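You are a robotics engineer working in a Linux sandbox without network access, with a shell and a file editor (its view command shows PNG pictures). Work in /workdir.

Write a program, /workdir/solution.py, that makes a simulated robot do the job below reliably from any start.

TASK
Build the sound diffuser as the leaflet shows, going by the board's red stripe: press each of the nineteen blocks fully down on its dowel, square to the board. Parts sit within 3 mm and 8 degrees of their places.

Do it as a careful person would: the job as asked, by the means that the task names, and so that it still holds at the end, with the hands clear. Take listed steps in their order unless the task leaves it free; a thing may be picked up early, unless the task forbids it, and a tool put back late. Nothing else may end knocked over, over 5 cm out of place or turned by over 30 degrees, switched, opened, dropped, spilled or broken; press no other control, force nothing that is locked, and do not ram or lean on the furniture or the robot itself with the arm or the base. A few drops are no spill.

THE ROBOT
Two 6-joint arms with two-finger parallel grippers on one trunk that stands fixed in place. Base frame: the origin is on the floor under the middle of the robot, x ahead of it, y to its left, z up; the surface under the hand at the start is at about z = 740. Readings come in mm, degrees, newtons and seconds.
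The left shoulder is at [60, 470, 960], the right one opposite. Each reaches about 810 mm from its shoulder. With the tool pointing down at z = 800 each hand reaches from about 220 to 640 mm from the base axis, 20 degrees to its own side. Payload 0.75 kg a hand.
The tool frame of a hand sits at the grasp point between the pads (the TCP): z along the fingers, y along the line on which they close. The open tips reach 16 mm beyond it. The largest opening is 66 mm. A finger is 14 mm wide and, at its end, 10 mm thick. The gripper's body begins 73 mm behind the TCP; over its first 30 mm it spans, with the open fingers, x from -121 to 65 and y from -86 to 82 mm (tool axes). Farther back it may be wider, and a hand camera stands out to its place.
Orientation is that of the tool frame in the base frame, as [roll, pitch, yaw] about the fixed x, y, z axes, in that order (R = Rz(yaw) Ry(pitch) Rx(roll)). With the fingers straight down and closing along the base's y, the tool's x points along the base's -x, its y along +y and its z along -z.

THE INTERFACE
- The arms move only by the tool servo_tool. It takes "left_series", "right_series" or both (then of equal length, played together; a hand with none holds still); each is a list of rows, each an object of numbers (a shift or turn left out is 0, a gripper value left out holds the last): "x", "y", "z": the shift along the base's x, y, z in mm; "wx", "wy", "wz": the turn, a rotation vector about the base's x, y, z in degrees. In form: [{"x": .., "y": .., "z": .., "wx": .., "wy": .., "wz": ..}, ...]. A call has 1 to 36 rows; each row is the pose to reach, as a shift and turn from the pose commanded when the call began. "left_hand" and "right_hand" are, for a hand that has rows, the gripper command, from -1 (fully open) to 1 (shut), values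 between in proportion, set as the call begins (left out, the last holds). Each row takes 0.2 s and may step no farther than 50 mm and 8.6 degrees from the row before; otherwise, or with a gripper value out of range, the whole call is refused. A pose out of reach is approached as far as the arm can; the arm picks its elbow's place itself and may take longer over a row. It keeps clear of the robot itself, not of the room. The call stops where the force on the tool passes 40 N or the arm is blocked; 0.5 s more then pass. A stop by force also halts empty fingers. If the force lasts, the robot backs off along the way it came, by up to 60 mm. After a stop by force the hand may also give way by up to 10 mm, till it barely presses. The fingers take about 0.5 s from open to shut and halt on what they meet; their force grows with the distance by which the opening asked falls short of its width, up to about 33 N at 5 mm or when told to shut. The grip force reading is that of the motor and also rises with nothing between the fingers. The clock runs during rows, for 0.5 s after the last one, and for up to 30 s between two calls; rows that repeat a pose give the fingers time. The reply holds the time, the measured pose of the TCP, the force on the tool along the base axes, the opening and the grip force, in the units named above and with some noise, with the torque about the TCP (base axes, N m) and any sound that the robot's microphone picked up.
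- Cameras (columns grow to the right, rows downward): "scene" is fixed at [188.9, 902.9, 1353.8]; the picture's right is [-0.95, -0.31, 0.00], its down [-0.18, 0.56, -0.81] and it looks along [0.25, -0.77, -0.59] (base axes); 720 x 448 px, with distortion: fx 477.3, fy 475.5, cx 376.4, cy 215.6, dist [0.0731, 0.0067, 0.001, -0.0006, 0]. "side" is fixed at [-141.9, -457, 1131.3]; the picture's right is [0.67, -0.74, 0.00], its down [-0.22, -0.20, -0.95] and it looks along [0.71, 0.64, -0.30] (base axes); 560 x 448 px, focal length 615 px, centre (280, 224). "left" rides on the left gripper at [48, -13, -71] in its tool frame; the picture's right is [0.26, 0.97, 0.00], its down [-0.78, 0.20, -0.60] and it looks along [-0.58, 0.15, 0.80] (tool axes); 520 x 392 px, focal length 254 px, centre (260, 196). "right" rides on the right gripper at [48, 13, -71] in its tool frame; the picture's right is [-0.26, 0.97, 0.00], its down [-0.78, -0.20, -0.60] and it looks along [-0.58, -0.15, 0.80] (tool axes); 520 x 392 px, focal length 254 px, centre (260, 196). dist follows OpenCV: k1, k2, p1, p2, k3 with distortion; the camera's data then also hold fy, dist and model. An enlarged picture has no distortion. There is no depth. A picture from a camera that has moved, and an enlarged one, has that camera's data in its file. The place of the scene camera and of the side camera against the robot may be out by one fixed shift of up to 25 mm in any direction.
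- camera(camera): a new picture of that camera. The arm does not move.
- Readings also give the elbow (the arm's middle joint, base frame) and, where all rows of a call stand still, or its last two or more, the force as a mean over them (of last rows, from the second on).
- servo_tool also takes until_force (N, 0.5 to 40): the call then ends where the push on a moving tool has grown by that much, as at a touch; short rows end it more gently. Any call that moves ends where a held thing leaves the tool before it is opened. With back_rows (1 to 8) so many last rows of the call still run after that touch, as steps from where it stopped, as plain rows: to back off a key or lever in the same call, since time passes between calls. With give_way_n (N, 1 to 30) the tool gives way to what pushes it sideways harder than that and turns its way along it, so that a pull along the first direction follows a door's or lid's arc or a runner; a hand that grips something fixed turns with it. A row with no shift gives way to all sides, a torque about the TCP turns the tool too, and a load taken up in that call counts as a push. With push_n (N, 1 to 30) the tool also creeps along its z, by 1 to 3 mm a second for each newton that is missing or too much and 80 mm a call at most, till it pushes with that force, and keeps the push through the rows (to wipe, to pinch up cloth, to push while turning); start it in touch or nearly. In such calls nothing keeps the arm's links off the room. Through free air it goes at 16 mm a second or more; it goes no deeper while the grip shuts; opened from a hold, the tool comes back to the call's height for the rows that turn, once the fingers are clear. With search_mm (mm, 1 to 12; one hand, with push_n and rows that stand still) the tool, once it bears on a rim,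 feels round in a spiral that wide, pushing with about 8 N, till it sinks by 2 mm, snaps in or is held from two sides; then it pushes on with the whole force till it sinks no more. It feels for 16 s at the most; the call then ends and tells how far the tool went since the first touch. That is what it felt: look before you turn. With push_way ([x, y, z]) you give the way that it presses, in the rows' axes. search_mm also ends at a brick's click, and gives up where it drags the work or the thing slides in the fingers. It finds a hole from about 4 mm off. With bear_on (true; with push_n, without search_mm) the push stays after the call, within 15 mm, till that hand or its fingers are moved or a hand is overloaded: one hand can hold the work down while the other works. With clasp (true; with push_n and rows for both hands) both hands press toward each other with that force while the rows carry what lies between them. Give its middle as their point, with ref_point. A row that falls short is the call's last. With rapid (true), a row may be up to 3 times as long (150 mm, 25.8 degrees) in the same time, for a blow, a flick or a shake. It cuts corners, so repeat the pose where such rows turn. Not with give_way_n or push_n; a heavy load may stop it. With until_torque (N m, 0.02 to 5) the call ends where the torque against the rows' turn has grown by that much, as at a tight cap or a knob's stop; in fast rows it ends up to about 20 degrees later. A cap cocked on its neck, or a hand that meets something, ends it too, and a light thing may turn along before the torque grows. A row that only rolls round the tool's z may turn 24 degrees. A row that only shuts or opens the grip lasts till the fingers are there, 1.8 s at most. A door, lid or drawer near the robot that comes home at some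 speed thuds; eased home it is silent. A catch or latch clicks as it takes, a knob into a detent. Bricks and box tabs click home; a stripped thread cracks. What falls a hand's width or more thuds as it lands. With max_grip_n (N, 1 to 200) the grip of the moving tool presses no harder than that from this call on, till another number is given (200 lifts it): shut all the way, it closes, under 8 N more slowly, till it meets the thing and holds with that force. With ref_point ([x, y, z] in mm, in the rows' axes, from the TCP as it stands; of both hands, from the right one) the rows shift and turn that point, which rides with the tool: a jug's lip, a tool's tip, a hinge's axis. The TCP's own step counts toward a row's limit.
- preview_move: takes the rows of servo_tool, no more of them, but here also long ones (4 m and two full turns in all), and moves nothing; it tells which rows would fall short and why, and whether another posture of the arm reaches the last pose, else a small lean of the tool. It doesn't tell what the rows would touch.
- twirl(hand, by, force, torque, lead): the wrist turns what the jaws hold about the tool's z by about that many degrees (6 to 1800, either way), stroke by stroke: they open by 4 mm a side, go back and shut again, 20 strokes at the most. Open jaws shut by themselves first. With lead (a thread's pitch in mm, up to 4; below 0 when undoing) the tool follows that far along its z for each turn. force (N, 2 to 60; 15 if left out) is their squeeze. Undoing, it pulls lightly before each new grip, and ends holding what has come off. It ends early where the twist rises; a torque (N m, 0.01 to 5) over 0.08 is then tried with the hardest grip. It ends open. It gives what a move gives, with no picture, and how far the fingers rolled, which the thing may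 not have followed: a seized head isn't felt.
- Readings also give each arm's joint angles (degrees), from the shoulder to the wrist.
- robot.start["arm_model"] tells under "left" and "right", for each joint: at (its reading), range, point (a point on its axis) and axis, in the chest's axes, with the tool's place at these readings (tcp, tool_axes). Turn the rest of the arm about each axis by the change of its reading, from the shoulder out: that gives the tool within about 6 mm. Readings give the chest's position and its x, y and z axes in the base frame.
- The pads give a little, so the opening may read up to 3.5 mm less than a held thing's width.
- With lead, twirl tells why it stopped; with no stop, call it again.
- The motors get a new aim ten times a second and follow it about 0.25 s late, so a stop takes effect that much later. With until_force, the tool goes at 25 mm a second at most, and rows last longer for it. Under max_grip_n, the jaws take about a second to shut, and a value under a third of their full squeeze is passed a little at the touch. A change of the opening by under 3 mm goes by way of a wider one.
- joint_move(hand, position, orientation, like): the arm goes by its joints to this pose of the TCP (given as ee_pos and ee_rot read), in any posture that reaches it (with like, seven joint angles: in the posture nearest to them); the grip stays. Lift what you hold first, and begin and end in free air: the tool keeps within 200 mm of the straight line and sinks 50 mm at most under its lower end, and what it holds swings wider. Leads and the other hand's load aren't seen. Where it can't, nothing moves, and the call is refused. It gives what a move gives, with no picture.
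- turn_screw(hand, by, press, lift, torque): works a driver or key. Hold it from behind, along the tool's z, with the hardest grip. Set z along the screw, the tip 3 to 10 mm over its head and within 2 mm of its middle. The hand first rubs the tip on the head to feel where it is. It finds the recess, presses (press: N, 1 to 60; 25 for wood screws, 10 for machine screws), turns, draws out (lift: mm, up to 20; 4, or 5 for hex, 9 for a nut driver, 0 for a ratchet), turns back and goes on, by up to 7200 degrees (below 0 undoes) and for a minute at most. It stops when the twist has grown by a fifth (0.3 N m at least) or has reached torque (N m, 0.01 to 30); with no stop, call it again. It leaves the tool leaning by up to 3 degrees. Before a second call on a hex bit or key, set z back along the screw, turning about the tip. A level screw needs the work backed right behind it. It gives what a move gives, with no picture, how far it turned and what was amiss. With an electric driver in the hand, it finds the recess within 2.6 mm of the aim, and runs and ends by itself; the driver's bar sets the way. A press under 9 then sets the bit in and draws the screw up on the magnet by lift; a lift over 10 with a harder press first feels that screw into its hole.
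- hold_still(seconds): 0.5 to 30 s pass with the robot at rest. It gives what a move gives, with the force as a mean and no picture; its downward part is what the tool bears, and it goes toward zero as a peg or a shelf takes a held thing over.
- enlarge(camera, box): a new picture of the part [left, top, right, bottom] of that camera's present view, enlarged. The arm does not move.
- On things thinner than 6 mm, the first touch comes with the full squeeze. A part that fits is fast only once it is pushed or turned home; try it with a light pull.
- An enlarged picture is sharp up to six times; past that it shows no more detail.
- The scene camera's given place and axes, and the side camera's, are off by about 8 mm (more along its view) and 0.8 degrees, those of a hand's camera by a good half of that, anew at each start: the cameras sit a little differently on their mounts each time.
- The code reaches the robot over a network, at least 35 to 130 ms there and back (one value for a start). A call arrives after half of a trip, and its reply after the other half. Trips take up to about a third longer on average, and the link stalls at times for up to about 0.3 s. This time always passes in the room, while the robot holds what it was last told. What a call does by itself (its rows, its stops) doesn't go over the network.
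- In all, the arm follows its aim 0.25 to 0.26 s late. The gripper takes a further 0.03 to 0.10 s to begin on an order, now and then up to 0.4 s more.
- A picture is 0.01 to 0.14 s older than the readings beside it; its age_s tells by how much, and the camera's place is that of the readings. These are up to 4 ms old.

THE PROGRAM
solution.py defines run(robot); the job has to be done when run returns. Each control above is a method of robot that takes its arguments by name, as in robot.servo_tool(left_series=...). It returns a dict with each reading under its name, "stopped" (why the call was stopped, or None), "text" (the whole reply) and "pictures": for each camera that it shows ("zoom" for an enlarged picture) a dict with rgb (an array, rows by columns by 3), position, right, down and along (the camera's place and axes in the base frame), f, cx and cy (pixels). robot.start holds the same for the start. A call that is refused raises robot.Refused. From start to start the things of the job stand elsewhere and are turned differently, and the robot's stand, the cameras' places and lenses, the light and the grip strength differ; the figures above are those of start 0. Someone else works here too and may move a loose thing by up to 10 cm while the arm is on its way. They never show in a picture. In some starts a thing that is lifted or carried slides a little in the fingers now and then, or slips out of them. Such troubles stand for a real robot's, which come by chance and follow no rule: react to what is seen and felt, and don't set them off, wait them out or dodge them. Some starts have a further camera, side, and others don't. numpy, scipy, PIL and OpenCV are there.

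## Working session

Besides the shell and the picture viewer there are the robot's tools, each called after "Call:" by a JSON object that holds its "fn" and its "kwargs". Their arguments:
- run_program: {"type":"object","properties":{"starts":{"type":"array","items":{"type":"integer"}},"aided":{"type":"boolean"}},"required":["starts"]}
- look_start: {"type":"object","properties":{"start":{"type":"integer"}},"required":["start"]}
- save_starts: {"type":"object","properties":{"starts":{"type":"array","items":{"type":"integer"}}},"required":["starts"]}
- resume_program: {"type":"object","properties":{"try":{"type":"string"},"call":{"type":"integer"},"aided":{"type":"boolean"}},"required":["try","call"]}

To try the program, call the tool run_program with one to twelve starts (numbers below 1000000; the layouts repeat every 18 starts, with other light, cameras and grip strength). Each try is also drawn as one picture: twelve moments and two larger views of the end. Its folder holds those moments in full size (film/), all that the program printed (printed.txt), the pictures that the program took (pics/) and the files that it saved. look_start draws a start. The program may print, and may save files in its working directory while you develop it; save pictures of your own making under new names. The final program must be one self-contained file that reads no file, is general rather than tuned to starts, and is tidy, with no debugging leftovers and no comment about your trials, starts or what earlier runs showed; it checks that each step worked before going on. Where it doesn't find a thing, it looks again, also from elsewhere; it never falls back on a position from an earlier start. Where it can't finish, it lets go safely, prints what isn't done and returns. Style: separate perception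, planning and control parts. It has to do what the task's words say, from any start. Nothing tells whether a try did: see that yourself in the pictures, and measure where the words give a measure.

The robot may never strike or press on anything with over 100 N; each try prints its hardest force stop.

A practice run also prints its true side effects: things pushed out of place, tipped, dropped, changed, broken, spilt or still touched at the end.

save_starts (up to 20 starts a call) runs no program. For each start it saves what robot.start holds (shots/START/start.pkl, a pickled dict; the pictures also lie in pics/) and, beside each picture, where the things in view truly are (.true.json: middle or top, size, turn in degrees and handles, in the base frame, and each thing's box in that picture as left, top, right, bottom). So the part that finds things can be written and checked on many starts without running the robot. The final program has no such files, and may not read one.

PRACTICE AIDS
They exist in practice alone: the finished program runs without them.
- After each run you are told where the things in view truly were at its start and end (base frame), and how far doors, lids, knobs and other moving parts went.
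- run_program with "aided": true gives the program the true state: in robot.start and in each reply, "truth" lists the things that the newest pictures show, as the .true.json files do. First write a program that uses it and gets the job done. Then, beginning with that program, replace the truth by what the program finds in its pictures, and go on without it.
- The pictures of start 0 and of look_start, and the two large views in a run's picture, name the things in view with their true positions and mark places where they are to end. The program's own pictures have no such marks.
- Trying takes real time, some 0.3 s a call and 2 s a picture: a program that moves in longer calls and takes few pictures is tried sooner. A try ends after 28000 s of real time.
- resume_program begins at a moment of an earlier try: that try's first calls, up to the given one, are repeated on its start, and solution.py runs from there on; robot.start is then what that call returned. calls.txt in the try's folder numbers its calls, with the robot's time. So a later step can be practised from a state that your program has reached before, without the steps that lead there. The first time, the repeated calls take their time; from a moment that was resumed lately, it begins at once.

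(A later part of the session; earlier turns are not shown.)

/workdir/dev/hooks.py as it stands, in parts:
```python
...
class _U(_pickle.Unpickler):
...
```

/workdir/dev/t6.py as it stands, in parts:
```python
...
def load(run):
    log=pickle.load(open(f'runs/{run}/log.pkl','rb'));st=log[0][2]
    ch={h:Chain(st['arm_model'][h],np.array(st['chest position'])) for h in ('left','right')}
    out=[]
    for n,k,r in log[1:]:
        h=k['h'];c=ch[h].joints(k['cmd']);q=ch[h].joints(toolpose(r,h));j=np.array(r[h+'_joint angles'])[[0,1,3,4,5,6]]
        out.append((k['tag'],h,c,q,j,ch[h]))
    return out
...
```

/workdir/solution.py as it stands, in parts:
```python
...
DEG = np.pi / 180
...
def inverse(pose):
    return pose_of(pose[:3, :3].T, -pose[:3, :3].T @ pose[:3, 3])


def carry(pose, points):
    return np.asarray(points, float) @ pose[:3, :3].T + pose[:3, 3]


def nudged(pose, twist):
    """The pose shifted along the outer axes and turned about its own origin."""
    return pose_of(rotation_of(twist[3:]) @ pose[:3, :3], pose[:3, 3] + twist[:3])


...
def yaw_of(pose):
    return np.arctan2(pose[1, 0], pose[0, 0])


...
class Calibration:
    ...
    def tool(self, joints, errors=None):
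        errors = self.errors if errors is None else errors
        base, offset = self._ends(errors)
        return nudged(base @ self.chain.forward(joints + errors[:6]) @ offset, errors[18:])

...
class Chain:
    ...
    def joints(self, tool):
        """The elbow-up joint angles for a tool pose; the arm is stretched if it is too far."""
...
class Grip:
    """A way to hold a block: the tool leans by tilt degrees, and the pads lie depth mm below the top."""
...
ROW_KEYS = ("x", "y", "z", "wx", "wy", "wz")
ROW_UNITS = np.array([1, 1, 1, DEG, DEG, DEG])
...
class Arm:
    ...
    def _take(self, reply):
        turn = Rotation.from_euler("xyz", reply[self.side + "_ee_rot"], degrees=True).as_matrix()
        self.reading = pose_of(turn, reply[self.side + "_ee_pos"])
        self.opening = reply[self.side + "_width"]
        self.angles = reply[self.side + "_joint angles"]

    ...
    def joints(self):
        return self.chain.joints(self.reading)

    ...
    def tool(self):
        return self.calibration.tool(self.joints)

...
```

```bash
cd /workdir; cat src/j_job.py dev/hooks.py
```

```text
# ======================================================================================
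# The job: looking
# ======================================================================================

# Tool poses that together overlook all the table in reach: x, y, z, yaw and outward lean (degrees)
SURVEY = {
    "left": [(300, 200, 1060, 0, 0), (400, 200, 1040, 0, 15), (420, 120, 1000, -80, 0), (300, 20, 1020, 0, 0),
             (420, 330, 1000, 80, 0), (400, 430, 1030, 0, 15), (290, 450, 1040, 20, 0)],
    "right": [(300, -40, 1020, 0, 0), (400, -120, 1020, 0, 15), (420, -120, 1000, -70, 0), (300, -200, 1020, 0, 0)],
}
PARKS = {"left": (300, 450, 1000, 0, 0), "right": (300, -400, 1020, 0, 0)}


class GiveUp(Exception):
    """The job cannot be finished."""


def tool_pose(x, y, z, yaw, lean):
    return shifted(x, y, z) @ turned(z=yaw * DEG) @ turned(y=-lean * DEG) @ TOOL_DOWN


class Scout:
    """Moves the hands about in free air, and keeps the map up to date."""

    def __init__(self, robot):
        self.robot = robot
        self.arms = [Arm(robot, side) for side in ("left", "right")]
        self.world = World([arm.calibration for arm in self.arms])
        self.planner = Planner(self.world, self.arms)
        self.readings = Counter()       # of the leaflet
        self.parked = set()

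    def park(self, arm):
        if arm not in self.parked:
            arm.travel(route(arm, Room(self.world), tool_pose(*PARKS[arm.side])))
            self.parked.add(arm)

    def go(self, arm, goal):
        """Takes a hand to a pose, with the other one out of the way."""
        for other in self.arms:
            if other is not arm:
                self.park(other)
        self.parked.discard(arm)
        arm.travel(route(arm, Room(self.world), goal))

    def look(self, arm):
        """Takes a picture into the map; tells whether it could be placed there."""
        view, joints = arm.view_of(arm.snapshot())
        if arm.load:
            if fit_load(view, arm.mount, arm.load, self.world.blocks) < 0.55:
                raise Setback("the block does not show in the fingers as it should")
            view.add_riders(carry_planes(inverse(arm.mount), arm.load.solids))
        return self._observe(arm, view, joints)

    def _observe(self, arm, view, joints):
        world = self.world
        if not world.observe(view, arm.calibration, joints, arm.mount):
            return False
        self.planner.eyes.append(view.eye)
        if world.leaflet and not world.plan:
            plan = read_plan(view, world.leaflet, world.blocks)
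            if plan:
                self.readings[tuple(plan.items())] += 1
                if self.readings[tuple(plan.items())] > max(1, self.readings.total() / 2):
                    world.set_plan(plan)
        return True

    def look_at(self, points, distance, arms=None):
        arm, tool = self.planner.viewpoint(np.reshape(points, (-1, 3)), distance, arms)
        if arm is None:
            return False
        self.go(arm, tool)
        return self.look(arm)

    def survey(self, arm):
        """Calibrates an arm and its camera on pictures of the whole table; looks again till they tell."""
        pictures, pending = [self.robot.start["pictures"][arm.side]], []
        arm.set_opening(FULL_OPENING)
        for offset in ((0, 0, 0, 0, 0), (-20, 60, 10, 15, 8), (-10, -60, -20, -15, -8)):
            for place in SURVEY[arm.side]:
                self.go(arm, tool_pose(*np.add(place, offset)))
                pending.append(arm.snapshot())
                pictures.append(pending[-1])
            arm.mount, merit = calibrate_mount(pictures, arm.nominal_mount, arm.opening)
            if merit < 0.9:
                continue
            arm.grey = table_grey([arm.view_of(picture)[0] for picture in pictures])
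            count = len(pending)
            for _ in range(2):
                pending = [picture for picture in pending if not self._observe(arm, *arm.view_of(picture))]
            if len(pending) <= count - 2:
                return
        raise GiveUp(f"the {arm.side} camera could not be set on the board")

    def read_leaflet(self):
        world = self.world
        for _ in range(10):
            if world.plan:
                return
            if world.leaflet:
                self.look_at(plan_points(world.leaflet, rectangle(0, BOARD_HALF)[:4]), 230)
            else:
                self.look_at(world.board.middle + [190, -60, 60], 330)
        raise GiveUp("the leaflet could not be read")

    def seek(self, colours, looks):
        """Looks where the table has not shown yet, till no block of these colours is lacking."""
        searched = []
        while any(self.world.lacking(colour) > 0 for colour in colours) and len(searched) < looks:
            searched.append(self.planner.blind_spot(searched))
            self.look_at(searched[-1] + grid_of((-20, 20), (-20, 20), 30), 230)

    def find_board_again(self):
        for _ in range(5):
            self.look_at(self.world.board.corners[1::2], 280)
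            if self.world.confirms_board():
                return
        raise GiveUp("the board is not to be found")


# ======================================================================================
# The job: handling the blocks
# ======================================================================================

PUSHES = (5.0, 10.0, 15.0, 20.0)    # N
FULLY_DOWN, ON_DOWEL, SQUARE = 1.5, 3.0, 4 * DEG


def seat_error(board, pose, cell, colour):
    """How far a block lies beside its seat, above it, and turned from it."""
    local = inverse(board.pose @ seat_pose(cell, colour)) @ pose
    return np.linalg.norm(local[:2, 3]), local[2, 3], abs(wrapped(yaw_of(local), QUARTER))


def sits_well(board, pose, cell, colour):
    return np.less(seat_error(board, pose, cell, colour), (ON_DOWEL, FULLY_DOWN, SQUARE)).all()


class Builder:
    """Takes the blocks from the table and presses them onto the board, colour by colour."""

    MOST_SETBACKS = 30

    def __init__(self, scout):
        self.scout, self.world, self.planner = scout, scout.world, scout.planner
        self.setbacks = 0

    def build(self):
        for arm in self.scout.arms:
            arm.take_bearings()
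        for arm in self.scout.arms:
            self.scout.survey(arm)
        self.scout.read_leaflet()
        self.scout.seek(HEIGHTS, 10)
        for colour in HEIGHTS:
            while self.world.open_cells(colour):
                self._attempt(self._advance, colour)

    def _attempt(self, step, *arguments):
        try:
            step(*arguments)
        except Setback as setback:
            print("Trying again:", setback)
            self.setbacks += 1
            if self.setbacks > self.MOST_SETBACKS:
                raise GiveUp("too many steps went wrong") from setback
            self._attempt(self.free_hands)

    def _advance(self, colour):
        """Makes one move with a block of this colour."""
        self.scout.seek([colour], 6)
        move = self.planner.next_move(colour)
        if move is None:
            raise GiveUp(f"no {colour} block can be brought to its dowel")
        blame = move.block
        try:
            self.pick(move.grip, move.block)
            if move.cell is None:
                self.put_down(move.grip.arm, move.spot)
            else:
                blame = move.cell
                self.seat(move.grip.arm, move.cell)
        except Setback:
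            self.planner.failures[blame, move.grip.arm, move.grip.tilt] += 1
            raise

    def pick(self, grip, block):
        """Comes over a block, makes sure by sight that it stands there, and grips it."""
        arm = grip.arm

        def grasp():
            pose = self.planner.grasp(grip, block)[1] if block in self.world.blocks else None
            if pose is None:
                raise Setback(f"a {block.colour} block is not free to take where it stood")
            return pose @ grip.pose

        arm.set_opening(GRASP_OPENING)
        hover = shifted(z=grip.hover)
        for _ in range(4):
            self.scout.go(arm, hover @ grasp())
            self.scout.look(arm)
            tool = grasp()
            twist = twist_between(arm.tool, hover @ tool)
            if self.world.confirms(block) and np.linalg.norm(twist[:3]) < 8 and np.linalg.norm(twist[3:]) < 8 * DEG:
                break
        else:
            self.world.lose(block)
            raise Setback(f"a {block.colour} block does not show where it stood")
        arm.settle(shifted(z=grip.hover - HOVER + 6) @ tool, 2.0)
        arm.settle(tool, 2.0, tries=2)
        if np.linalg.norm(arm.miss(tool)) > 4:
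            raise Setback("the fingers did not get down round the block")
        arm.set_opening(0)
        if not arm.holds_block():
            raise Setback("the fingers did not close on the block")
        self.world.remove(block)
        arm.load = new_block(block.colour, inverse(grip.pose))

    def _check_load(self, arm):
        if not arm.holds_block():
            raise Setback("the block has left the fingers")

    def seat(self, arm, cell):
        """Lowers the held block past its neighbours onto its dowel, presses it down and lets go."""
        world, colour = self.world, arm.load.colour
        turn = self.planner.seating(arm, inverse(arm.load.pose), cell)[1]
        if turn is None:
            raise Setback("the hand has no room at the dowel")
        seat = inverse(world.board.pose) @ turn
        levels = gates(world, cell)

        def aim(height, aside=(0, 0)):
            return world.board.pose @ shifted(*aside, height) @ seat @ inverse(arm.load.pose)

        for _ in range(3):
            self._line_up(arm, lambda: aim(levels[0][0] + 5, levels[0][1]))
            if all(self._pass(arm, aim, *level) for level in levels) and self._press(arm, aim, cell):
                break
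            world.board_touched()
            arm.glide(shifted(z=-arm.miss(aim(levels[0][0] + 12))[2]) @ arm.tool)
        else:
            raise Setback(f"a {colour} block would not go down on its dowel")
        world.board_touched()
        self._let_go(arm, RELEASE_OPENING)
        world.add_seated(cell)
        self.scout.look(arm)

    def _line_up(self, arm, goal):
        """Brings the held block to a pose over the board, till a picture confirms it."""
        self.scout.go(arm, shifted(z=15) @ goal())
        for attempt in range(5):
            self._check_load(arm)
            self.scout.look(arm)
            if not self.world.confirms_board():
                raise Setback("the board does not show where it lay")
            miss = arm.miss(goal())
            if attempt and np.linalg.norm(miss[:2]) < 2 and miss[2] > -3:
                return
            if np.linalg.norm(miss[:2]) > 10 or miss[2] < -3:
                self.scout.go(arm, shifted(z=15) @ goal())
            arm.settle(goal(), 1.2)
        raise Setback("the block could not be lined up with its dowel")

    @staticmethod
    def _pass(arm, aim, height, aside):
        """Lowers the held block's foot past a neighbour's top, or the dowel's; tells whether it got by."""
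        for nudge in ((0, 0), (0, 0), (0, 1.2), (0, -1.2)):
            arm.settle(aim(height + 4, aside + nudge), 0.9)
            arm.glide(aim(height - 6, aside + nudge), 4)
            if arm.miss(aim(height))[2] < -3:
                return True
        return False

    def _press(self, arm, aim, cell):
        """Presses harder and harder till the block snaps home, or is seen to be fully down."""
        arm.heard = ""
        for push in PUSHES:
            arm.glide(aim(-1), 3, push)
            if "snap" in arm.heard:
                break
        arm.relax()
        self._check_load(arm)
        if "snap" in arm.heard:
            return True
        self.scout.look(arm)
        return sits_well(self.world.board, arm.tool @ arm.load.pose, cell, arm.load.colour)

    def _let_go(self, arm, opening):
        """Opens the fingers and lifts them clear of the block."""
        block = new_block(arm.load.colour, arm.tool @ arm.load.pose)
        arm.set_opening(opening)
        arm.load = None
        tips = carry(arm.tool, hand_skin(opening))[:, 2].min()
        arm.glide(shifted(z=block.corners[:, 2].max() + HOVER - tips) @ arm.tool)
        return block

    def put_down(self, arm, spot):
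        """Stands the held block on a spot of the table."""
        colour = arm.load.colour

        def aim(height):
            pose = station(arm, Room(self.world), spot, inverse(arm.load.pose), 20, GRASP_OPENING)[1]
            if pose is None or Room(self.world).gap(carry(shifted(z=10) @ pose, block_skin(colour))) < 8:
                raise Setback("the spot on the table is not free")
            return shifted(z=height) @ pose @ inverse(arm.load.pose)

        self.scout.go(arm, aim(20))
        self._check_load(arm)
        self.scout.look(arm)
        arm.settle(aim(6), 2.0)
        arm.glide(aim(-1), 3, 2.0)
        arm.relax()
        self._check_load(arm)
        pose = self._let_go(arm, GRASP_OPENING).pose
        block = new_block(colour, shifted(*pose[:2, 3], spot[2, 3]) @ turned(z=yaw_of(pose)))
        self.world.add_loose(block, ON_TABLE + spread(2, yaw=3))
        self.scout.look(arm)

    def free_hands(self):
        """Sets down what a hand still holds, and leaves the hands open."""
        for arm in self.scout.arms:
            if arm.load and not arm.holds_block():
                self.world.forget_near(arm.tool[:3, 3])
                arm.load = None
            if arm.load:
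                spot = self.planner.spot_for(arm.load, [(arm, inverse(arm.load.pose))], arm.tool[:3, 3])[1]
                if spot is None:
                    raise GiveUp("there is no spot to set a block down")
                self.put_down(arm, spot)
            elif arm.opening < RELEASE_OPENING - 2:
                arm.set_opening(RELEASE_OPENING)
        if self.world.board_lost:
            self.scout.find_board_again()

    def leave(self):
        """Takes the hands away."""
        self.free_hands()
        for arm in self.scout.arms:
            self.scout.park(arm)


def run(robot):
    builder = Builder(Scout(robot))
    try:
        builder.build()
    except GiveUp as reason:
        print("Not done:", reason)
    builder.leave()


# ---- development hooks ----
import pickle as _pickle, time as _time, traceback as _tb
np.set_printoptions(precision=2,suppress=True,linewidth=200)
class Rec:
    def __init__(s,robot):
        s._r=robot; s.start=robot.start; s.Refused=robot.Refused; s.log=[('start',{},robot.start)]; s.t=0
    def __getattr__(s,n):
        f=getattr(s._r,n)
        def g(**k):
            r=f(**k); s.t=r.get('time_s',s.t); q=dict(r)
            if 'pictures' in q: q['pictures']={c:dict(p,rgb=cv2.imencode('.png',p['rgb'])[1]) for c,p in q['pictures'].items()}
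            s.log.append((n,k,q)); return r
        return g
    def save(s):
        _pickle.dump(s.log,open('log.pkl','wb'))
_R=[None];_OUT=['']
def _say(*a): print('[%d %.0fs]'%(len(_R[0].log)-1,_R[0].t),*a)
def _draw(view,things,im,col,others=()):
    if things:
        e=visible_edges(view,things,others)
        if len(e.thing):
            for p in view.project(e.in_map(things)[0]):
                x,y=np.round(p).astype(int); im[y,x]=col
_obs=Scout._observe
def _observe(self,arm,view,joints):
    W=self.world;P=view.pose;t=_time.process_time();ok=_obs(self,arm,view,joints);n=len(_R[0].log)-1
    im=view.rgb.astype(np.uint8);_draw(view,W.things,im,(0,255,0))
    if arm.load:
        Q,r=view.pose,view.riders;view.pose=arm.mount;view.riders=r[:-1];_draw(view,[arm.load],im,(255,0,255));view.pose,view.riders=Q,r
    _observe.n+=1
    cv2.putText(im,str(n),(4,385),0,.6,(255,255,0),2)
    cv2.imwrite(_OUT[0]+'look%04d_%03d.jpg'%(n,_observe.n),im[...,::-1],[1,92])
    _say(' look',arm.side[0],int(ok),twist_between(P,view.pose)/ROW_UNITS,W.fit.count(*W.things),'%.2f'%W.fit.share(*W.things),[W.lacking(c) for c in HEIGHTS],'LOST'*int(W.board_lost),'%.1fs'%(_time.process_time()-t))
    return ok
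_observe.n=0;Scout._observe=_observe
_fl=fit_load
def fit_load(view,mount,load,others):
    p=load.pose;s=_fl(view,mount,load,others);_say(' load',twist_between(p,load.pose)/ROW_UNITS,'%.2f'%s);return s
_cm=calibrate_mount
def calibrate_mount(p,nominal,o):
    m,s=_cm(p,nominal,o);_say('mount',twist_between(nominal,m)/ROW_UNITS,s);return m,s
_nm=Planner.next_move
def _next(self,colour):
    t=_time.process_time();m=_nm(self,colour)
    _say('MOVE',colour,m and (round(m.cost,1),m.block.middle.round(),m.grip.arm.side,m.grip.tilt,m.grip.depth,m.cell,None if m.spot is None else m.spot[:2,3]),'%.1fs'%(_time.process_time()-t));return m
Planner.next_move=_next
_gl=Arm.glide
def _glide(self,goal,step=8.0,push=0.0):
    try: _gl(self,goal,step,push)
    finally: _say('  glide z%.1f'%goal[2,3],push or '',twist_between(goal,self.tool)/ROW_UNITS,np.array(_R[0].log[-1][2][self.side+'_contact_force']),self.heard)
Arm.glide=_glide
_seat=Builder.seat
def _seat2(self,arm,cell,*a):
    _seat(self,arm,cell,*a);W=self.world
    if cell in W.seated: _say('SEATED',cell,np.array(seat_error(W.board,W.seated[cell].placed,cell,W.plan[cell]))/[1,1,DEG])
Builder.seat=_seat2
_init=Scout.__init__;_S=[None]
def _init2(self,robot): _init(self,robot);_S[0]=self
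Scout.__init__=_init2
class _P(_pickle.Pickler):
    def persistent_id(s,o): return 'robot' if o is _R[0] else 'cls '+o.__name__ if isinstance(o,type) and globals().get(o.__name__) is o and o.__name__[0]!='_' and o not in (Counter,Rotation) else None
class _U(_pickle.Unpickler):
    def persistent_load(s,p): return _R[0] if p=='robot' else globals()[p[4:]]
_at=Builder._attempt
def _attempt(self,step,*a):
    _P(open(_OUT[0]+'state%04d.pkl'%(len(_R[0].log)-1),'wb')).dump(self.scout);return _at(self,step,*a)
Builder._attempt=_attempt
_run=run
def run(robot):
    _R[0]=robot=robot if hasattr(type(robot),'replay') else Rec(robot);t=_time.time()
    try: _run(robot)
    except Exception: print(_tb.format_exc())
    finally: robot.save()
    W=_S[0].world
    E=np.array([seat_error(W.board,b.placed,c,b.colour) for c,b in W.seated.items()]+[(0,0,0)])
    _say('END seated',len(W.seated),'worst',np.abs(E).max(0)/[1,1,DEG],'real %.0fs cpu %.0fs'%(_time.time()-t,_time.process_time()))
    cv2.imwrite(_OUT[0]+'grid.png',np.dstack([W.bare*120,W.bare*120+footprints(W.things)*100,W.foreign*255]).astype(np.uint8))
    if not _OUT[0]: print('\n'*3000)
```

```bash
cd /workdir; cat dev/p.sh dev/s.sh dev/l.py dev/replay.py dev/lib.py; ls runs/010_start11 | head -20; dev/p.sh 010_start11 470 510
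```

```text
#!/bin/sh
# p.sh run first last
grep -v '^$' /workdir/runs/$1*/printed.txt | sed 's/np.float64//g; s/array//g' | awk -v a=$2 -v b=$3 '/^\[/{n=substr($1,2)+0} n>=a&&n<=b' | tr -s ' ' | cut -c1-150
#!/bin/sh
for d in /workdir/runs/$1*; do echo "== $d"; grep -v '^$' $d/printed.txt | sed 's/np.float64//g; s/array//g' | awk '/^\[/{n=$1} !/ glide | look | load |MOVE|SEATED|mount/{print n,$0}' | cut -c1-190; done
import sys,glob,cv2,numpy as np
d=glob.glob('/workdir/runs/'+sys.argv[1]+'*')[0] if not sys.argv[1].startswith('/') else sys.argv[1];fs=[]
for a in sys.argv[2:]:
    lo,hi=(a.split('-')*2)[:2];fs+=[f for f in sorted(glob.glob(d+'/look*.jpg')) if int(lo)<=int(f.split('look')[-1][:4])<=int(hi)]
ims=[cv2.imread(f) for f in fs];nc=min(3,len(ims));ims+=[ims[0]*0]*(-len(ims)%nc)
cv2.imwrite('/workdir/v/t.png',np.vstack([np.hstack(ims[i:i+nc]) for i in range(0,len(ims),nc)]))
"""python3 dev/replay.py run [last call] [own]: feeds a log to the present source (or to the run's own)"""
import sys,glob,pickle,os,cv2
d=glob.glob('/workdir/runs/'+sys.argv[1]+'*')[0];last=int(sys.argv[2]) if len(sys.argv)>2 else 10**9
if 'own' in sys.argv: exec(compile(open(d+'/solution.py').read(),d+'/solution.py','exec'))
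else:
    for _f in sorted(glob.glob('/workdir/src/[a-z]_*.py'))+['/workdir/dev/hooks.py']: exec(compile(open(_f).read(),_f,'exec'))
class End(BaseException): pass
class Replay:
    replay=True
    class Refused(Exception): pass
    def __init__(s): s.L=pickle.load(open(d+'/log.pkl','rb'));s.start=s.L[0][2];s.log=s.L[:1];s.t=0
    def __getattr__(s,n):
        def g(**k):
            i=len(s.log)
            hand=lambda k:[v for a,v in k.items() if a.endswith('_hand')]
            key=lambda n,k:n=='camera' or bool(hand(k))
            if key(n,k):
                while i<len(s.L) and not (s.L[i][0]==n and bool(hand(s.L[i][1]))==bool(hand(k))) and s.L[i][0]!='camera': s.log.append(s.L[i]);i+=1
            if n!='camera' and i<len(s.L) and (s.L[i][0]!=n or (key(*s.L[i][:2]) and not key(n,k))): return dict([r for a,b,r in s.log if 'left_ee_pos' in r][-1],stopped=None,text='')
            if i>last or i>=len(s.L) or s.L[i][0]!=n: print('replay ends at',i,n);raise End
            r=dict(s.L[i][2]);s.log.append(s.L[i]);s.t=r.get('time_s',s.t)
            if 'pictures' in r: r['pictures']={c:dict(p,rgb=cv2.imdecode(p['rgb'],1)) for c,p in r['pictures'].items()}
            return r
        return g
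    def save(s): pass
os.system('rm -rf /tmp/rp; mkdir /tmp/rp');_OUT[0]='/tmp/rp/'
def go():
    try: run(Replay())
    except End: pass
    return _S[0]
if __name__=='__main__' and 'nogo' not in sys.argv: S=go()
import glob,pickle,json,time,sys
for _f in sorted(glob.glob('/workdir/src/[a-z]_*.py')): exec(compile(open(_f).read(),_f,'exec'))
np.set_printoptions(precision=2,suppress=True,linewidth=200)
PLAN_=["BWK-Y","-YWBK","KB-YW","W-YKB","Y-BW-"]
NAMES_={'W':'white','Y':'yellow','B':'blue','K':'black'}
TRUE_PLAN={(c-2,2-r):NAMES_[PLAN_[r][c]] for r in range(5) for c in range(5) if PLAN_[r][c]!='-'}
def toolpose(r,h): return pose_of(Rotation.from_euler('xyz',r[h+'_ee_rot'],degrees=True).as_matrix(),r[h+'_ee_pos'])
def draw(view,things,others=(),scale=1,im=None,col=(0,255,0)):
    if im is None: im=cv2.resize(view.rgb.astype(np.uint8),None,fx=scale,fy=scale,interpolation=cv2.INTER_CUBIC)
    if things:
        e=visible_edges(view,things,others)
        if len(e.thing):
            for p in view.project(e.in_map(things)[0]):
                x,y=np.round((p+.5)*scale-.5).astype(int); im[y,x]=col
                if scale>1: im[y-1,x]=col
    return im
def save(ims,nc,fn='v/t.png'):
    h=max(i.shape[0] for i in ims);w=max(i.shape[1] for i in ims)
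    W=np.zeros((h*((len(ims)+nc-1)//nc),w*nc,3),np.uint8)
    for k,i in enumerate(ims): W[k//nc*h:k//nc*h+i.shape[0],k%nc*w:k%nc*w+i.shape[1]]=i
    cv2.imwrite(fn,W[...,::-1])
COL={'short':'white','medium':'yellow','long':'blue'}
def truth_things(th):
    out=[]
    for t in th:
        c=t['centre']
        if 'board' in t['name']: out.insert(0,Thing(board_shape(tuple(TRUE_PLAN)),shifted(c[0],c[1],740)@turned(z=t['yaw']*DEG)))
        else:
            col=COL.get(t['name'].split()[0],'black'); out.append(new_block(col,shifted(c[0],c[1],740+HEIGHTS[col]/2)@turned(z=t['yaw']*DEG)))
    return out
def start_truth(s):
    th={}
    for c in ['scene','left','right','side']:
        try:
            for t in json.load(open(f'/workdir/shots/{s}/pics/000_{c}.true.json'))['things']: th[(t['name'],tuple(t['centre']))]=t
        except FileNotFoundError: pass
    return list(th.values())
def compare(world,truth):
    "errors of the map against the truth, after aligning the boards"
    M=truth[0].pose@inverse(world.board.pose); out=[]
    for b in world.loose:
        p=M@b.pose; c=[t for t in truth if t.colour==b.colour]
        if not c: out.append((b.colour,p[:2,3].round(0))); continue
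        t=min(c,key=lambda t:np.linalg.norm(t.middle-p[:3,3]))
        out.append((b.colour,(p[:2,3]-t.middle[:2]).round(1),round(wrapped(yaw_of(p)-yaw_of(t.pose),QUARTER)/DEG,1)))
    return twist_between(truth[0].pose,world.board.pose)/[1,1,1,DEG,DEG,DEG],out
calls.txt
film
film.png
grid.png
log.pkl
look0017_001.jpg
look0017_002.jpg
look0017_003.jpg
look0017_004.jpg
look0017_005.jpg
look0017_006.jpg
look0017_007.jpg
look0026_008.jpg
look0026_009.jpg
look0026_010.jpg
look0026_011.jpg
look0031_012.jpg
look0036_013.jpg
look0038_014.jpg
look0044_015.jpg
[470 977s] glide z845.3 [-0.55 0.65 -0.94 0.02 0.09 0.03] [-4.3 4.4 0.5] snap
[471 978s] glide z845.3 [ 0.26 -0.15 -0.24 -0.08 -0. 0.12] [-0.2 -0.6 -4.3] snap
[472 980s] glide z835.3 [-0.02 -0.38 0.53 -0.24 -0.05 -0. ] [ 1.5 -0.8 3.4] snap
[473 982s] glide z827.3 5.0 [-0.3 -0.06 1.91 -0.2 0.01 -0.05] [-1.1 -1.1 16.2] snap
[476 987s] glide z897.1 [-0.15 0.23 1.64 0.04 0.01 -0.21] [ 2.4 -0.8 -4.9] snap
[477 987s] look l 1 [-0.1 -0.03 -0.21 -0.05 -0.01 0.01] 842 0.91 [0, 0, 0, 0] 2.9s
[477 987s] SEATED (0, 2) [1.23 1.49 0.34]
[477 987s] MOVE black ((59.3), ([572., 42., 790.]), 'left', 40, 24, (2, 1), None) 0.3s
[480 998s] look l 1 [ 1.1 0.03 0.04 0.04 -0.12 -0.06] 54 0.98 [0, 0, 0, 0] 0.2s
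[481 1000s] glide z860.2 [-0.75 0.8 -0.17 -0.1 0.14 0.09] [-0.6 0.6 3. ] snap
[482 1003s] glide z822.2 [-1.29 -0.09 -0.54 0.14 0.29 0.31] [-0.5 0.6 2.4] snap
[486 1014s] load [ 6.82 0.29 8.41 0.83 5.36 -1.01] 0.62
[486 1014s] look l 1 [-0.71 -0. -0.16 -0.02 0.18 -0.07] 63 0.91 [0, 0, 0, 1] LOST 3.2s
Trying again: the board does not show where it lay
[488 1022s] load [ -9.04 -0.84 -10.48 0.07 -1.58 -2.03] 0.54
Trying again: the block does not show in the fingers as it should
[490 1024s] load [ 0.13 -0.98 0.89 1.76 1.52 -0.21] 0.63
[490 1024s] look l 1 [ 0.22 0.11 0.14 0.02 -0.12 0.03] 409 0.85 [0, 0, 0, 1] 3.4s
Trying again: the spot on the table is not free
[494 1050s] load [ 1.04 0.85 2.4 -1.36 -3.17 -0.11] 0.68
[494 1050s] look l 1 [ 0.7 -0.05 0.66 0.07 0.03 0.04] 165 0.94 [0, 0, 0, 1] 0.4s
[495 1052s] glide z828.1 [ 1.66 -0.29 7.67 0.06 -0.52 0.11] [ 6.4 -3.2 5.8] snap
[496 1054s] glide z828.1 [ 1.44 -0.93 7.15 0.5 -0.9 0.28] [-4.1 -0.2 20.4] snap
[497 1055s] glide z828.1 [ 1.54 -0.73 7.14 0.5 -0.9 0.28] [-1.9 0.3 21.1] snap
[498 1056s] glide z828.1 [ 1.64 -0.63 7.05 0.52 -0.77 0.34] [-7.2 1.5 21.4] snap
[499 1058s] glide z821.1 2.0 [ 2.67 -0.23 13.14 0.48 -1.14 0.45] [-5.5 -0.2 33.9] snap
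[502 1064s] glide z892.9 [ 1.21 -1.07 -2.29 -0.57 -0.05 -0.45] [ 2. -0.8 -5.4] snap
[503 1064s] look l 1 [ 0.83 -0.11 -1.06 -0.12 0.13 -0.1 ] 226 0.95 [0, 0, 0, 0] 0.9s
[503 1064s] MOVE black ((5.9), ([402., 410., 790.]), 'left', 0, 24, (2, 1), None) 0.4s
[506 1077s] look l 1 [-1.51 0.61 0.23 -0.12 -0.08 0.06] 406 0.91 [0, 0, 0, 0] 1.3s
[507 1080s] glide z862.1 [-0.3 0.48 0.64 0.06 -0.19 0.25] [1.7 0.3 3.3] snap
[508 1082s] glide z824.1 [ 0.02 -0.4 0.99 -0.03 -0.21 -0.23] [ 1.7 -0.6 3.1] snap
```

```bash
cd /workdir; dev/p.sh 010_start8 480 560; dev/s.sh 010
```

```text
[480 1016s] glide z871.3 [-0.15 -0.35 0.76 0.01 -0.17 0.02] [11.2 -9.6 -2.3] snap
[481 1018s] glide z861.3 [-0.42 0.23 0.05 -0.01 0.05 -0.11] [ 2.9 -3.1 2.6] snap
[482 1020s] glide z846.3 [ 0.47 -0.49 0.42 -0.11 -0.14 -0.17] [ 1. -1.7 3. ] snap
[483 1021s] glide z836.3 [ 0.32 -0.72 1.7 -0.12 -0.13 -0.2 ] [ 1.7 -1.7 3.4] snap
[484 1022s] glide z834.3 [-1.08 0.59 -1.39 0.26 0.29 -0.21] [-8.9 8.3 0.3] snap
[485 1023s] glide z834.3 [ 0.44 -0.96 0.7 -0.04 -0.04 0.4 ] [ 6.1 -4.5 -5.4] snap
[486 1024s] glide z834.3 [ 0.63 -1.24 0.39 -0.12 -0.13 -0.21] [ 11.4 -10.6 -3.1] snap
[487 1025s] glide z834.3 [-0.16 -0.12 0.91 0.17 0.08 0. ] [ 3.2 -4.1 -5.2] snap
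[488 1027s] glide z824.3 [-0.23 -0.27 0.78 -0.04 0.08 -0.14] [ 1.6 -1.3 2.8] snap
[489 1029s] glide z816.3 5.0 [-0.76 -0.02 1.57 -0.05 -0.11 -0.07] [ 0.5 -1.6 13.4] snap
[492 1034s] glide z871.9 [-0.33 0.4 0.53 0.15 0.15 0.1 ] [-0.2 0.9 -4.6] snap
[493 1034s] look l 1 [ 0.07 0.11 -0.05 -0.03 0.04 -0. ] 761 0.90 [0, 0, 0, 0] 1.0s
[493 1034s] SEATED (0, -2) [0.48 1.24 0.35]
[493 1034s] MOVE black ((39.9), ([648., 327., 790.]), 'left', 32, 24, (2, 1), None) 0.6s
[496 1041s] look l 1 [ 0.96 1.22 -0.61 0.09 0. -0.02] 64 0.98 [0, 0, 0, 0] 0.4s
[497 1043s] glide z860.8 [-1.04 -0.87 -1.33 0.19 0.18 0.01] [ 3.1 -0.4 3. ] snap
[498 1045s] glide z822.8 [-1.31 0.49 0.17 0.12 -0. 0.09] [ 3.2 -0.3 3.3] snap
[501 1054s] load [-1.04 -0.16 0.53 0.47 0.07 -0.46] 0.87
[501 1054s] look l 1 [-0.52 -0.91 0.92 -0.15 -0.09 -0.11] 135 0.91 [0, 0, 0, 1] 1.0s
Trying again: the board does not show where it lay
[503 1060s] load [ 0.02 0.03 -0.01 -0.07 0.04 -0.09] 0.91
[503 1060s] look l 1 [-0.11 -0.13 -0.28 -0.02 0.15 0.17] 120 0.86 [0, 0, 0, 1] 0.5s
[504 1062s] glide z828.7 [-1.1 0.07 -2.81 0.34 0.39 -0.03] [ 4.6 -5. 1.4] snap
[505 1063s] glide z828.7 [-1.31 0.56 -4.3 0.34 0.52 0.21] [ 15.6 -15.1 -4.7] snap
[506 1064s] glide z828.7 [-0.3 0.93 -2.5 0.19 0.24 0.36] [ 0.6 -1.2 -6.3] snap
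[507 1066s] glide z821.7 2.0 [ 0.69 0.19 1.1 0.11 -0.09 0.25] [ 7.2 -5.6 8.9] snap
[510 1070s] glide z882.1 [-0.41 0.19 -1.06 0.09 0.18 0.16] [ 1. -0.8 -6.3] snap
[511 1070s] look l 1 [-0.14 0.05 -0.25 -0.03 -0.04 0. ] 193 0.90 [0, 0, 0, 0] 1.2s
[511 1070s] MOVE black ((56.6), ([571., 0., 790.]), 'left', 40, 12, (2, 1), None) 0.6s
[513 1075s] look l 1 [-0.04 0.25 -0.28 -0.03 -0.02 -0.03] 156 0.87 [0, 0, 0, 0] 0.9s
[514 1077s] glide z860.3 [-0.82 0.36 0.24 0.14 0.07 -0.05] [0.9 0.8 2.7] snap
[515 1079s] glide z834.3 [-1.45 0.58 0.2 0.33 0.31 -0.23] [ 1.9 -2.4 3.4] snap
[518 1086s] load [-1.09 0.11 0.59 0.28 0.21 0.21] 0.82
[518 1086s] look l 1 [ 0.14 0.09 1.15 0.09 0.02 -0.16] 177 0.88 [0, 0, 0, 1] 0.6s
Trying again: the board does not show where it lay
[520 1094s] load [ 0.03 0.09 -0.01 -0.5 -0.22 -0.36] 0.90
[520 1094s] look l 1 [ 0.03 -0.21 -1.05 -0.07 0.02 0.15] 109 0.86 [0, 0, 0, 1] 0.5s
[521 1096s] glide z839.9 [-1.41 1.4 -2.74 0.27 0.39 0.27] [-11.5 10.2 2.2] snap
[522 1096s] glide z839.9 [-1.4 0.9 -1.64 0.2 0.31 0.27] [-7.3 6.7 -2.7] snap
[523 1098s] glide z839.9 [-0.6 0.61 -0.75 0.14 0.24 0.18] [-12.7 11.2 0.9] snap
[524 1099s] glide z832.9 2.0 [-0.35 0.29 0.84 -0.13 -0.05 0.14] [ 2.2 -1.6 8.3] snap
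[527 1104s] glide z878.8 [-0.85 0.2 -1.91 0.05 0.22 0.01] [ 2.6 -2.4 -5.7] snap
[528 1104s] look l 1 [ 0.01 0.07 -0.34 0.03 -0.03 -0.01] 161 0.87 [0, 0, 0, 0] 0.9s
[528 1104s] MOVE black ((60.8), ([604., 466., 790.]), 'left', 32, 24, (2, 1), None) 0.9s
[530 1111s] look l 1 [-0.08 0.63 -0.23 0.11 -0.14 -0.01] 55 0.98 [0, 0, 0, 0] 0.3s
[531 1113s] glide z860.7 [-1.81 0.33 0.67 0.1 -0.04 0.01] [ 1.8 -0.1 4. ] snap
[532 1116s] glide z822.7 [-1.59 -0.61 -0.41 0.06 0.08 -0.05] [-0.9 -0.2 2.9] snap
[536 1126s] load [-1.48 -0.2 0.14 0.59 -0.05 -0.56] 0.90
[536 1126s] look l 1 [ 0.09 -0.31 0.94 -0.1 0.09 -0.08] 134 0.94 [0, 0, 0, 1] 1.1s
Trying again: the board does not show where it lay
[538 1132s] load [ 0.08 0.05 -0.03 -0.21 -0.41 -0.19] 0.89
[538 1132s] look l 1 [ 0.02 -0.46 -0.9 0.06 0.11 0.1 ] 222 0.91 [0, 0, 0, 1] 0.5s
[539 1135s] glide z828.2 [-1.2 0.29 -1.68 0.24 0.17 0.15] [-3.9 4. 2. ] snap
[540 1136s] glide z821.2 2.0 [-1.07 0.51 0.58 -0.04 0.04 -0.13] [-5.8 5.5 4.4] snap
[543 1142s] glide z879.4 [-0.68 1.42 -1.97 0.32 0.09 0.34] [ 3.3 -5.1 -5.8] snap
[544 1142s] look l 1 [-0.19 0.18 0.2 -0.01 -0.07 -0.04] 371 0.91 [0, 0, 0, 0] 0.8s
[544 1142s] MOVE black ((75.4), ([499., -10., 790.]), 'left', 32, 24, (2, 1), None) 0.7s
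[546 1145s] look l 1 [ 0.04 -0.08 -0.05 -0.01 0.01 -0.02] 363 0.91 [0, 0, 0, 0] 0.7s
[547 1148s] glide z860.7 [-0.25 0.69 0.5 0.12 0.2 0.19] [0.7 0. 3.5] snap
[548 1150s] glide z822.7 [-0.1 0.94 -0.06 0.13 0.05 0.07] [ 2.3 -1.9 3.6] snap
[551 1157s] load [-0.48 -0.08 0.4 0.41 0.12 -0.26] 0.89
[551 1157s] look l 1 [ 0.23 0.47 0.84 -0.03 -0.11 -0.01] 136 0.92 [0, 0, 0, 1] 1.0s
Trying again: the board does not show where it lay
[553 1164s] load [ 0.09 -0.01 -0.07 0.07 -0.21 0.03] 0.89
[553 1164s] look l 1 [ 0.03 -0.61 -0.78 0.05 0.16 0.05] 231 0.90 [0, 0, 0, 1] 0.3s
[554 1166s] glide z828.9 [-1.96 0.74 -1.14 0.27 0.39 -0.07] [-8. 7.7 1.7] snap
[555 1167s] glide z828.9 [-1.45 0.75 -1.83 0.39 0.27 -0.06] [-9.8 10.2 1.1] snap
[556 1168s] glide z828.9 [-0.27 -0.1 -0.75 -0.08 0.18 0.07] [-0.1 -0.7 -4.7] snap
[557 1169s] glide z821.9 2.0 [ 0.71 0.44 0.75 -0. -0.2 0.06] [ 5.2 -4.8 9.6] snap
[560 1174s] glide z879.5 [ 0.19 0.7 -1.66 0.1 -0.11 0.13] [ 2. -1.7 -6.7] snap
== /workdir/runs/010_start11
[131 Trying again: a yellow block is not free to take where it stood
[486 Trying again: the board does not show where it lay
[488 Trying again: the block does not show in the fingers as it should
[490 Trying again: the spot on the table is not free
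[527 [527 1118s] END seated 19 worst [1.19 1.13 1.01] real 779s cpu 161s
== /workdir/runs/010_start16
[447 Trying again: the fingers did not get down round the block
[482 Trying again: the board does not show where it lay
[594 Not done: no black block can be brought to its dowel
[595 [595 1151s] END seated 18 worst [0.76 1.75 1.05] real 756s cpu 126s
== /workdir/runs/010_start4
[388 Not done: no blue block can be brought to its dowel
[389 [389 802s] END seated 13 worst [0.88 2.28 1.49] real 534s cpu 109s
== /workdir/runs/010_start8
[51 Trying again: the fingers did not get down round the block
[72 Trying again: a white block is not free to take where it stood
[138 Trying again: the fingers did not get down round the block
[501 Trying again: the board does not show where it lay
[518 Trying again: the board does not show where it lay
[536 Trying again: the board does not show where it lay
[551 Trying again: the board does not show where it lay
[568 Trying again: the board does not show where it lay
[586 Trying again: the board does not show where it lay
[588 Trying again: the spot on the table is not free
[603 Trying again: the board does not show where it lay
[619 Trying again: the board does not show where it lay
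[621 Trying again: the spot on the table is not free
[639 Trying again: the board does not show where it lay
[657 Trying again: the board does not show where it lay
[673 Trying again: the board does not show where it lay
[689 Trying again: the board does not show where it lay
[691 Trying again: the spot on the table is not free
[708 Trying again: the board does not show where it lay
[723 Trying again: the board does not show where it lay
[740 Trying again: the board does not show where it lay
[755 Trying again: the board does not show where it lay
[773 Trying again: the board does not show where it lay
[789 Trying again: the board does not show where it lay
[807 Trying again: the board does not show where it lay
[823 Trying again: the board does not show where it lay
[840 Trying again: the board does not show where it lay
[861 Trying again: the board does not show where it lay
[879 Trying again: the board does not show where it lay
[898 Trying again: the board does not show where it lay
[914 Trying again: the board does not show where it lay
[914 Not done: too many steps went wrong
[927 [927 1929s] END seated 15 worst [0.83 0.96 1.24] real 1367s cpu 226s
```

```bash
cd /workdir; python3 dev/l.py 010_start8 501 518 536 551 496 493; sed -n 478,490p runs/010_start11/calls.txt | cut -c1-250
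```

```text
478 991.4 s servo_tool
479 998.4 s servo_tool
480 998.5 s camera
481 1000.4 s servo_tool
482 1002.9 s servo_tool
483 1004.4 s servo_tool
484 1012.5 s servo_tool
485 1013.5 s servo_tool
486 1013.6 s camera
487 1022.0 s servo_tool
488 1022.1 s camera
489 1024.5 s servo_tool
490 1024.6 s camera
```

View /workdir/v/t.png

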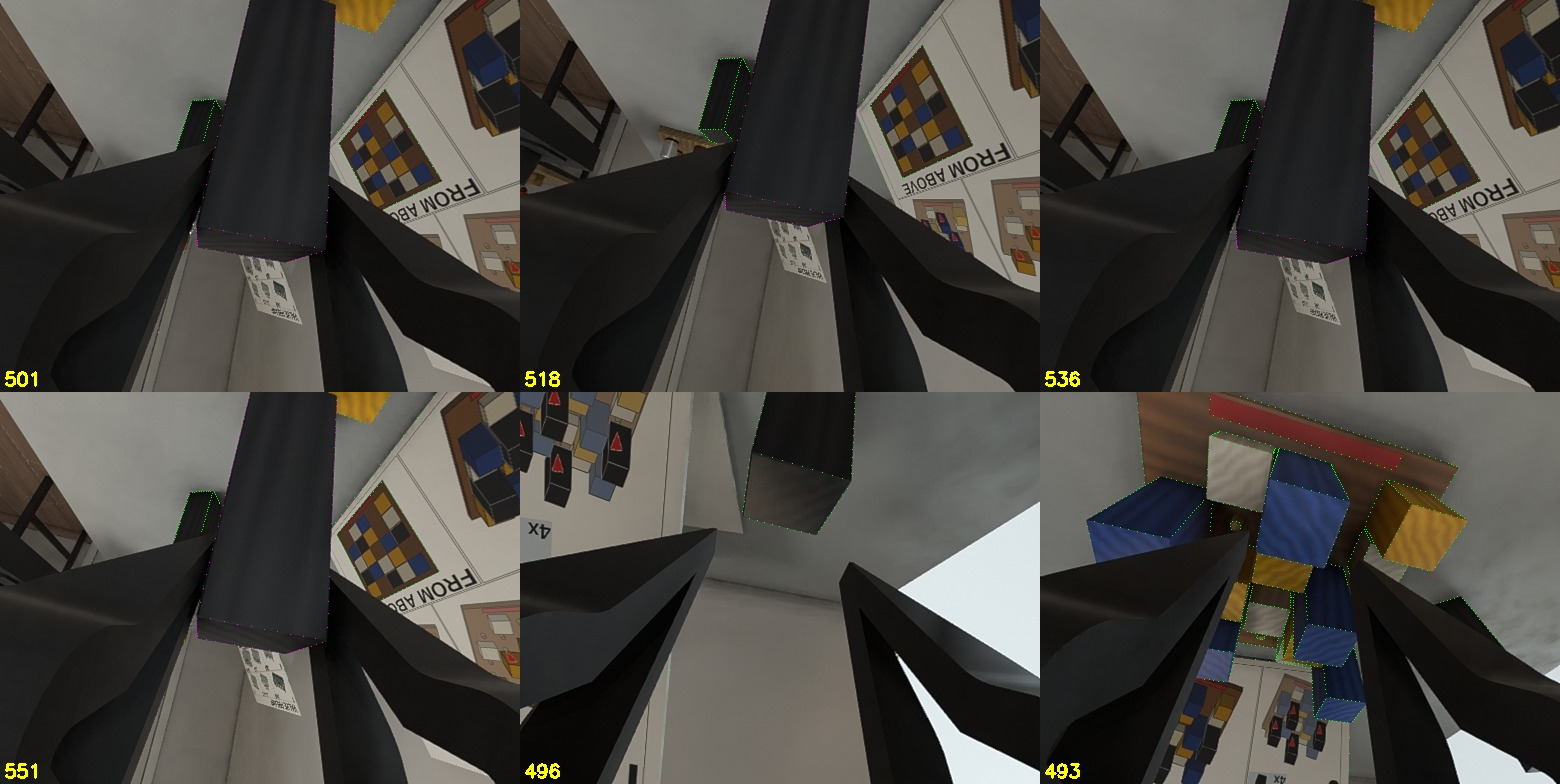

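```bash
cd /workdir; cat > dev/st.py <<'E'
"""helpers: load a state of a run"""
import sys,glob,pickle,cv2,os
def load_src(d=None):
    g=globals()
    for f in ([d+'/solution.py'] if d else sorted(glob.glob('/workdir/src/[a-z]_*.py'))+['/workdir/dev/hooks.py']): exec(compile(open(f).read(),f,'exec'),g)
def rundir(r): return glob.glob('/workdir/runs/'+r+'*')[0]
def state(r,n):
    fs=[f for f in sorted(glob.glob(rundir(r)+'/state*.pkl')) if int(f[-8:-4])<=n]
    return _U(open(fs[-1],'rb')).load()
def log(r): return pickle.load(open(rundir(r)+'/log.pkl','rb'))
def pic(L,n):
    (c,p),=L[n][2]['pictures'].items(); return dict(p,rgb=cv2.imdecode(p['rgb'],1))
E
cat > /tmp/a.py <<'E'
exec(open('/workdir/dev/st.py').read());load_src()
S=state('010_start11',478);S2=state('010_start11',504);L=log('010_start11')
W=S.world;print(W.board.middle,yaw_of(W.board.pose)/DEG,S2.world.board.middle,yaw_of(S2.world.board.pose)/DEG)
for c,b in W.seated.items():
    if b.colour=='black': print(c,b.middle)
a=S.arms[0];print(a.chain.limits/DEG)
print(L[483][2]['text'])
a._take(L[483][2]);P=a.reading
for r in L[484][1]['left_series']:
    T=a.calibration.tool(a.chain.joints(nudged(P,np.array([r[k] for k in ROW_KEYS])*ROW_UNITS)))
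    B=T@inverse(Grip(a,'black',40,24).pose)
    print(carry(B,[0,0,-50]),B[2,2].round(3),round(yaw_of(B)/DEG))
print(L[484][2]['text']);print(L[485][2]['text'])
E
python3 /tmp/a.py; ls runs/010_start11/film
```

```text
[390.57 238.52 739.66] 89.37799541690624 [305.6  273.06 739.81] 115.8205718783683
(-2, 0) [386.06 166.52 808.54]
(1, -1) [422.25 274.39 808.74]
(0, 2) [314.4  238.24 809.13]
[[-175.  175.]
 [-104.   70.]
 [   2.  178.]
 [-175.  175.]
 [-105.  126.]
 [-175.  175.]]
time_s: 1004.4
left_ee_pos: [561.7, 44.7, 817.2]
left_ee_rot: [177.6, 37.5, 91.3]
left_contact_force: [-3.2, 2.6, 4.2]
left_mean force: [-2.49, 2.04, 2.96]
left_wrist_torque: [0.18, -0.01, -0.05]
left_width: 33.2
left_finger_force: 32.8
left_joint angles: [31.8, 59.8, 0.0, 46.5, 36.5, 54.9, -72.6]
left_elbow: [307.7, 318.4, 1059.3]
right_ee_pos: [301.2, -399.8, 1018.1]
right_ee_rot: [-179.1, 0.7, 179.6]
right_contact_force: [-0.5, 1.0, 0.0]
right_mean force: [-0.06, -0.08, 0.01]
right_wrist_torque: [0.04, 0.01, -0.01]
right_width: 48.3
right_finger_force: 0.1
right_joint angles: [17.1, -20.1, 0.0, 118.6, -1.1, 81.1, 17.6]
right_elbow: [13.5, -484.1, 1262.1]
left joints allow a turn about the tool's z of: [100.0, -240.0]
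chest position: [-0.0, -0.2, 960.0]
chest axes: [[1.0, 0.0, 0.0], [0.0, 1.0, 0.0], [0.0, 0.0, 1.0]]
[575.16  38.68 767.  ] 1.0 -84
[574.83  38.89 775.1 ] 1.0 -84
[574.31  39.22 787.86] 1.0 -84
[573.63  39.65 804.25] 1.0 -84
[572.85  40.15 822.95] 1.0 -84
[572.04  40.68 842.44] 1.0 -84
[571.24  41.19 861.13] 1.0 -84
[570.53  41.65 877.52] 1.0 -84
[567.81  43.31 868.43] 1.0 -84
[567.68  43.41 876.53] 1.0 -84
[571.66  41.62 897.8 ] 0.999 -84
[571.67  43.01 897.72] 0.999 -84
[571.66  47.17 897.5 ] 0.999 -84
[571.47  54.05 897.12] 0.999 -84
[570.84  63.56 896.58] 0.999 -85
[569.45  75.56 895.87] 0.999 -85
[566.94  89.84 894.99] 0.999 -85
[562.94 106.12 893.95] 0.999 -86
[557.11 124.04 892.75] 0.999 -86
[549.21 143.15 891.39] 0.999 -86
[539.08 162.96 889.92] 0.999 -87
[526.72 182.94 888.36] 0.999 -87
[512.27 202.55 886.75] 0.999 -88
[496.03 221.3  885.13] 0.999 -88
[478.43 238.76 883.55] 1.0 -88
[460.   254.58 882.05] 1.0 -89
[441.34 268.53 880.66] 1.0 -89
[420.93 280.15 879.59] 1.0 -90
[403.73 290.07 878.55] 1.0 -90
[388.14 298.08 877.68] 1.0 -90
[374.68 304.31 876.97] 1.0 -90
[363.76 308.92 876.43] 1.0 -90
[355.73 312.07 876.05] 1.0 -90
[350.81 313.91 875.83] 1.0 -90
[349.16 314.51 875.75] 1.0 -90
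[349.73 315.25 863.84] 1.0 -90
time_s: 1012.5
left_ee_pos: [345.0, 321.6, 948.6]
left_ee_rot: [178.2, 37.5, 84.7]
left_contact_force: [3.8, 0.4, 4.7]
left_wrist_torque: [-0.03, -0.13, -0.15]
left_width: 33.0
left_finger_force: 31.5
left_joint angles: [5.3, -4.6, 0.0, 126.1, 42.6, 63.8, -110.8]
left_elbow: [95.0, 467.8, 1263.6]
right_ee_pos: [301.2, -399.8, 1018.1]
right_ee_rot: [-179.1, 0.7, 179.6]
right_contact_force: [0.7, -0.1, 0.2]
right_wrist_torque: [0.03, 0.01, 0.0]
right_width: 48.3
right_finger_force: 0.0
right_joint angles: [17.1, -20.1, 0.0, 118.6, -1.1, 81.1, 17.6]
right_elbow: [13.5, -484.1, 1262.1]
left joints allow a turn about the tool's z of: [60.0, -280.0]
chest position: [0.1, -0.2, 960.0]
chest axes: [[1.0, 0.0, -0.0001], [0.0, 1.0, 0.0], [0.0001, 0.0, 1.0]]
time_s: 1013.5
left_ee_pos: [346.3, 319.6, 935.7]
left_ee_rot: [178.3, 38.2, 85.7]
left_contact_force: [3.4, 2.4, 14.7]
left_wrist_torque: [0.0, 0.21, -0.16]
left_width: 33.0
left_finger_force: 31.2
left_joint angles: [5.3, -3.0, 0.0, 127.5, 44.7, 61.4, -112.8]
left_elbow: [101.5, 464.4, 1263.7]
right_ee_pos: [301.2, -399.8, 1018.1]
right_ee_rot: [-179.1, 0.7, 179.6]
right_contact_force: [-0.4, 0.3, 0.1]
right_wrist_torque: [0.0, 0.0, -0.02]
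right_width: 48.3
right_finger_force: 0.0
right_joint angles: [17.1, -20.1, 0.0, 118.6, -1.1, 81.1, 17.6]
right_elbow: [13.5, -484.1, 1262.1]
left joints allow a turn about the tool's z of: [60.0, -280.0]
chest position: [-0.1, -0.3, 960.0]
chest axes: [[1.0, 0.0, 0.0001], [0.0, 1.0, 0.0001], [-0.0001, -0.0001, 1.0]]
00_0s.png
01_26s.png
02_104s.png
03_137s.png
04_202s.png
05_257s.png
06_362s.png
07_448s.png
08_631s.png
09_789s.png
10_1025s.png
11_1118s.png
```

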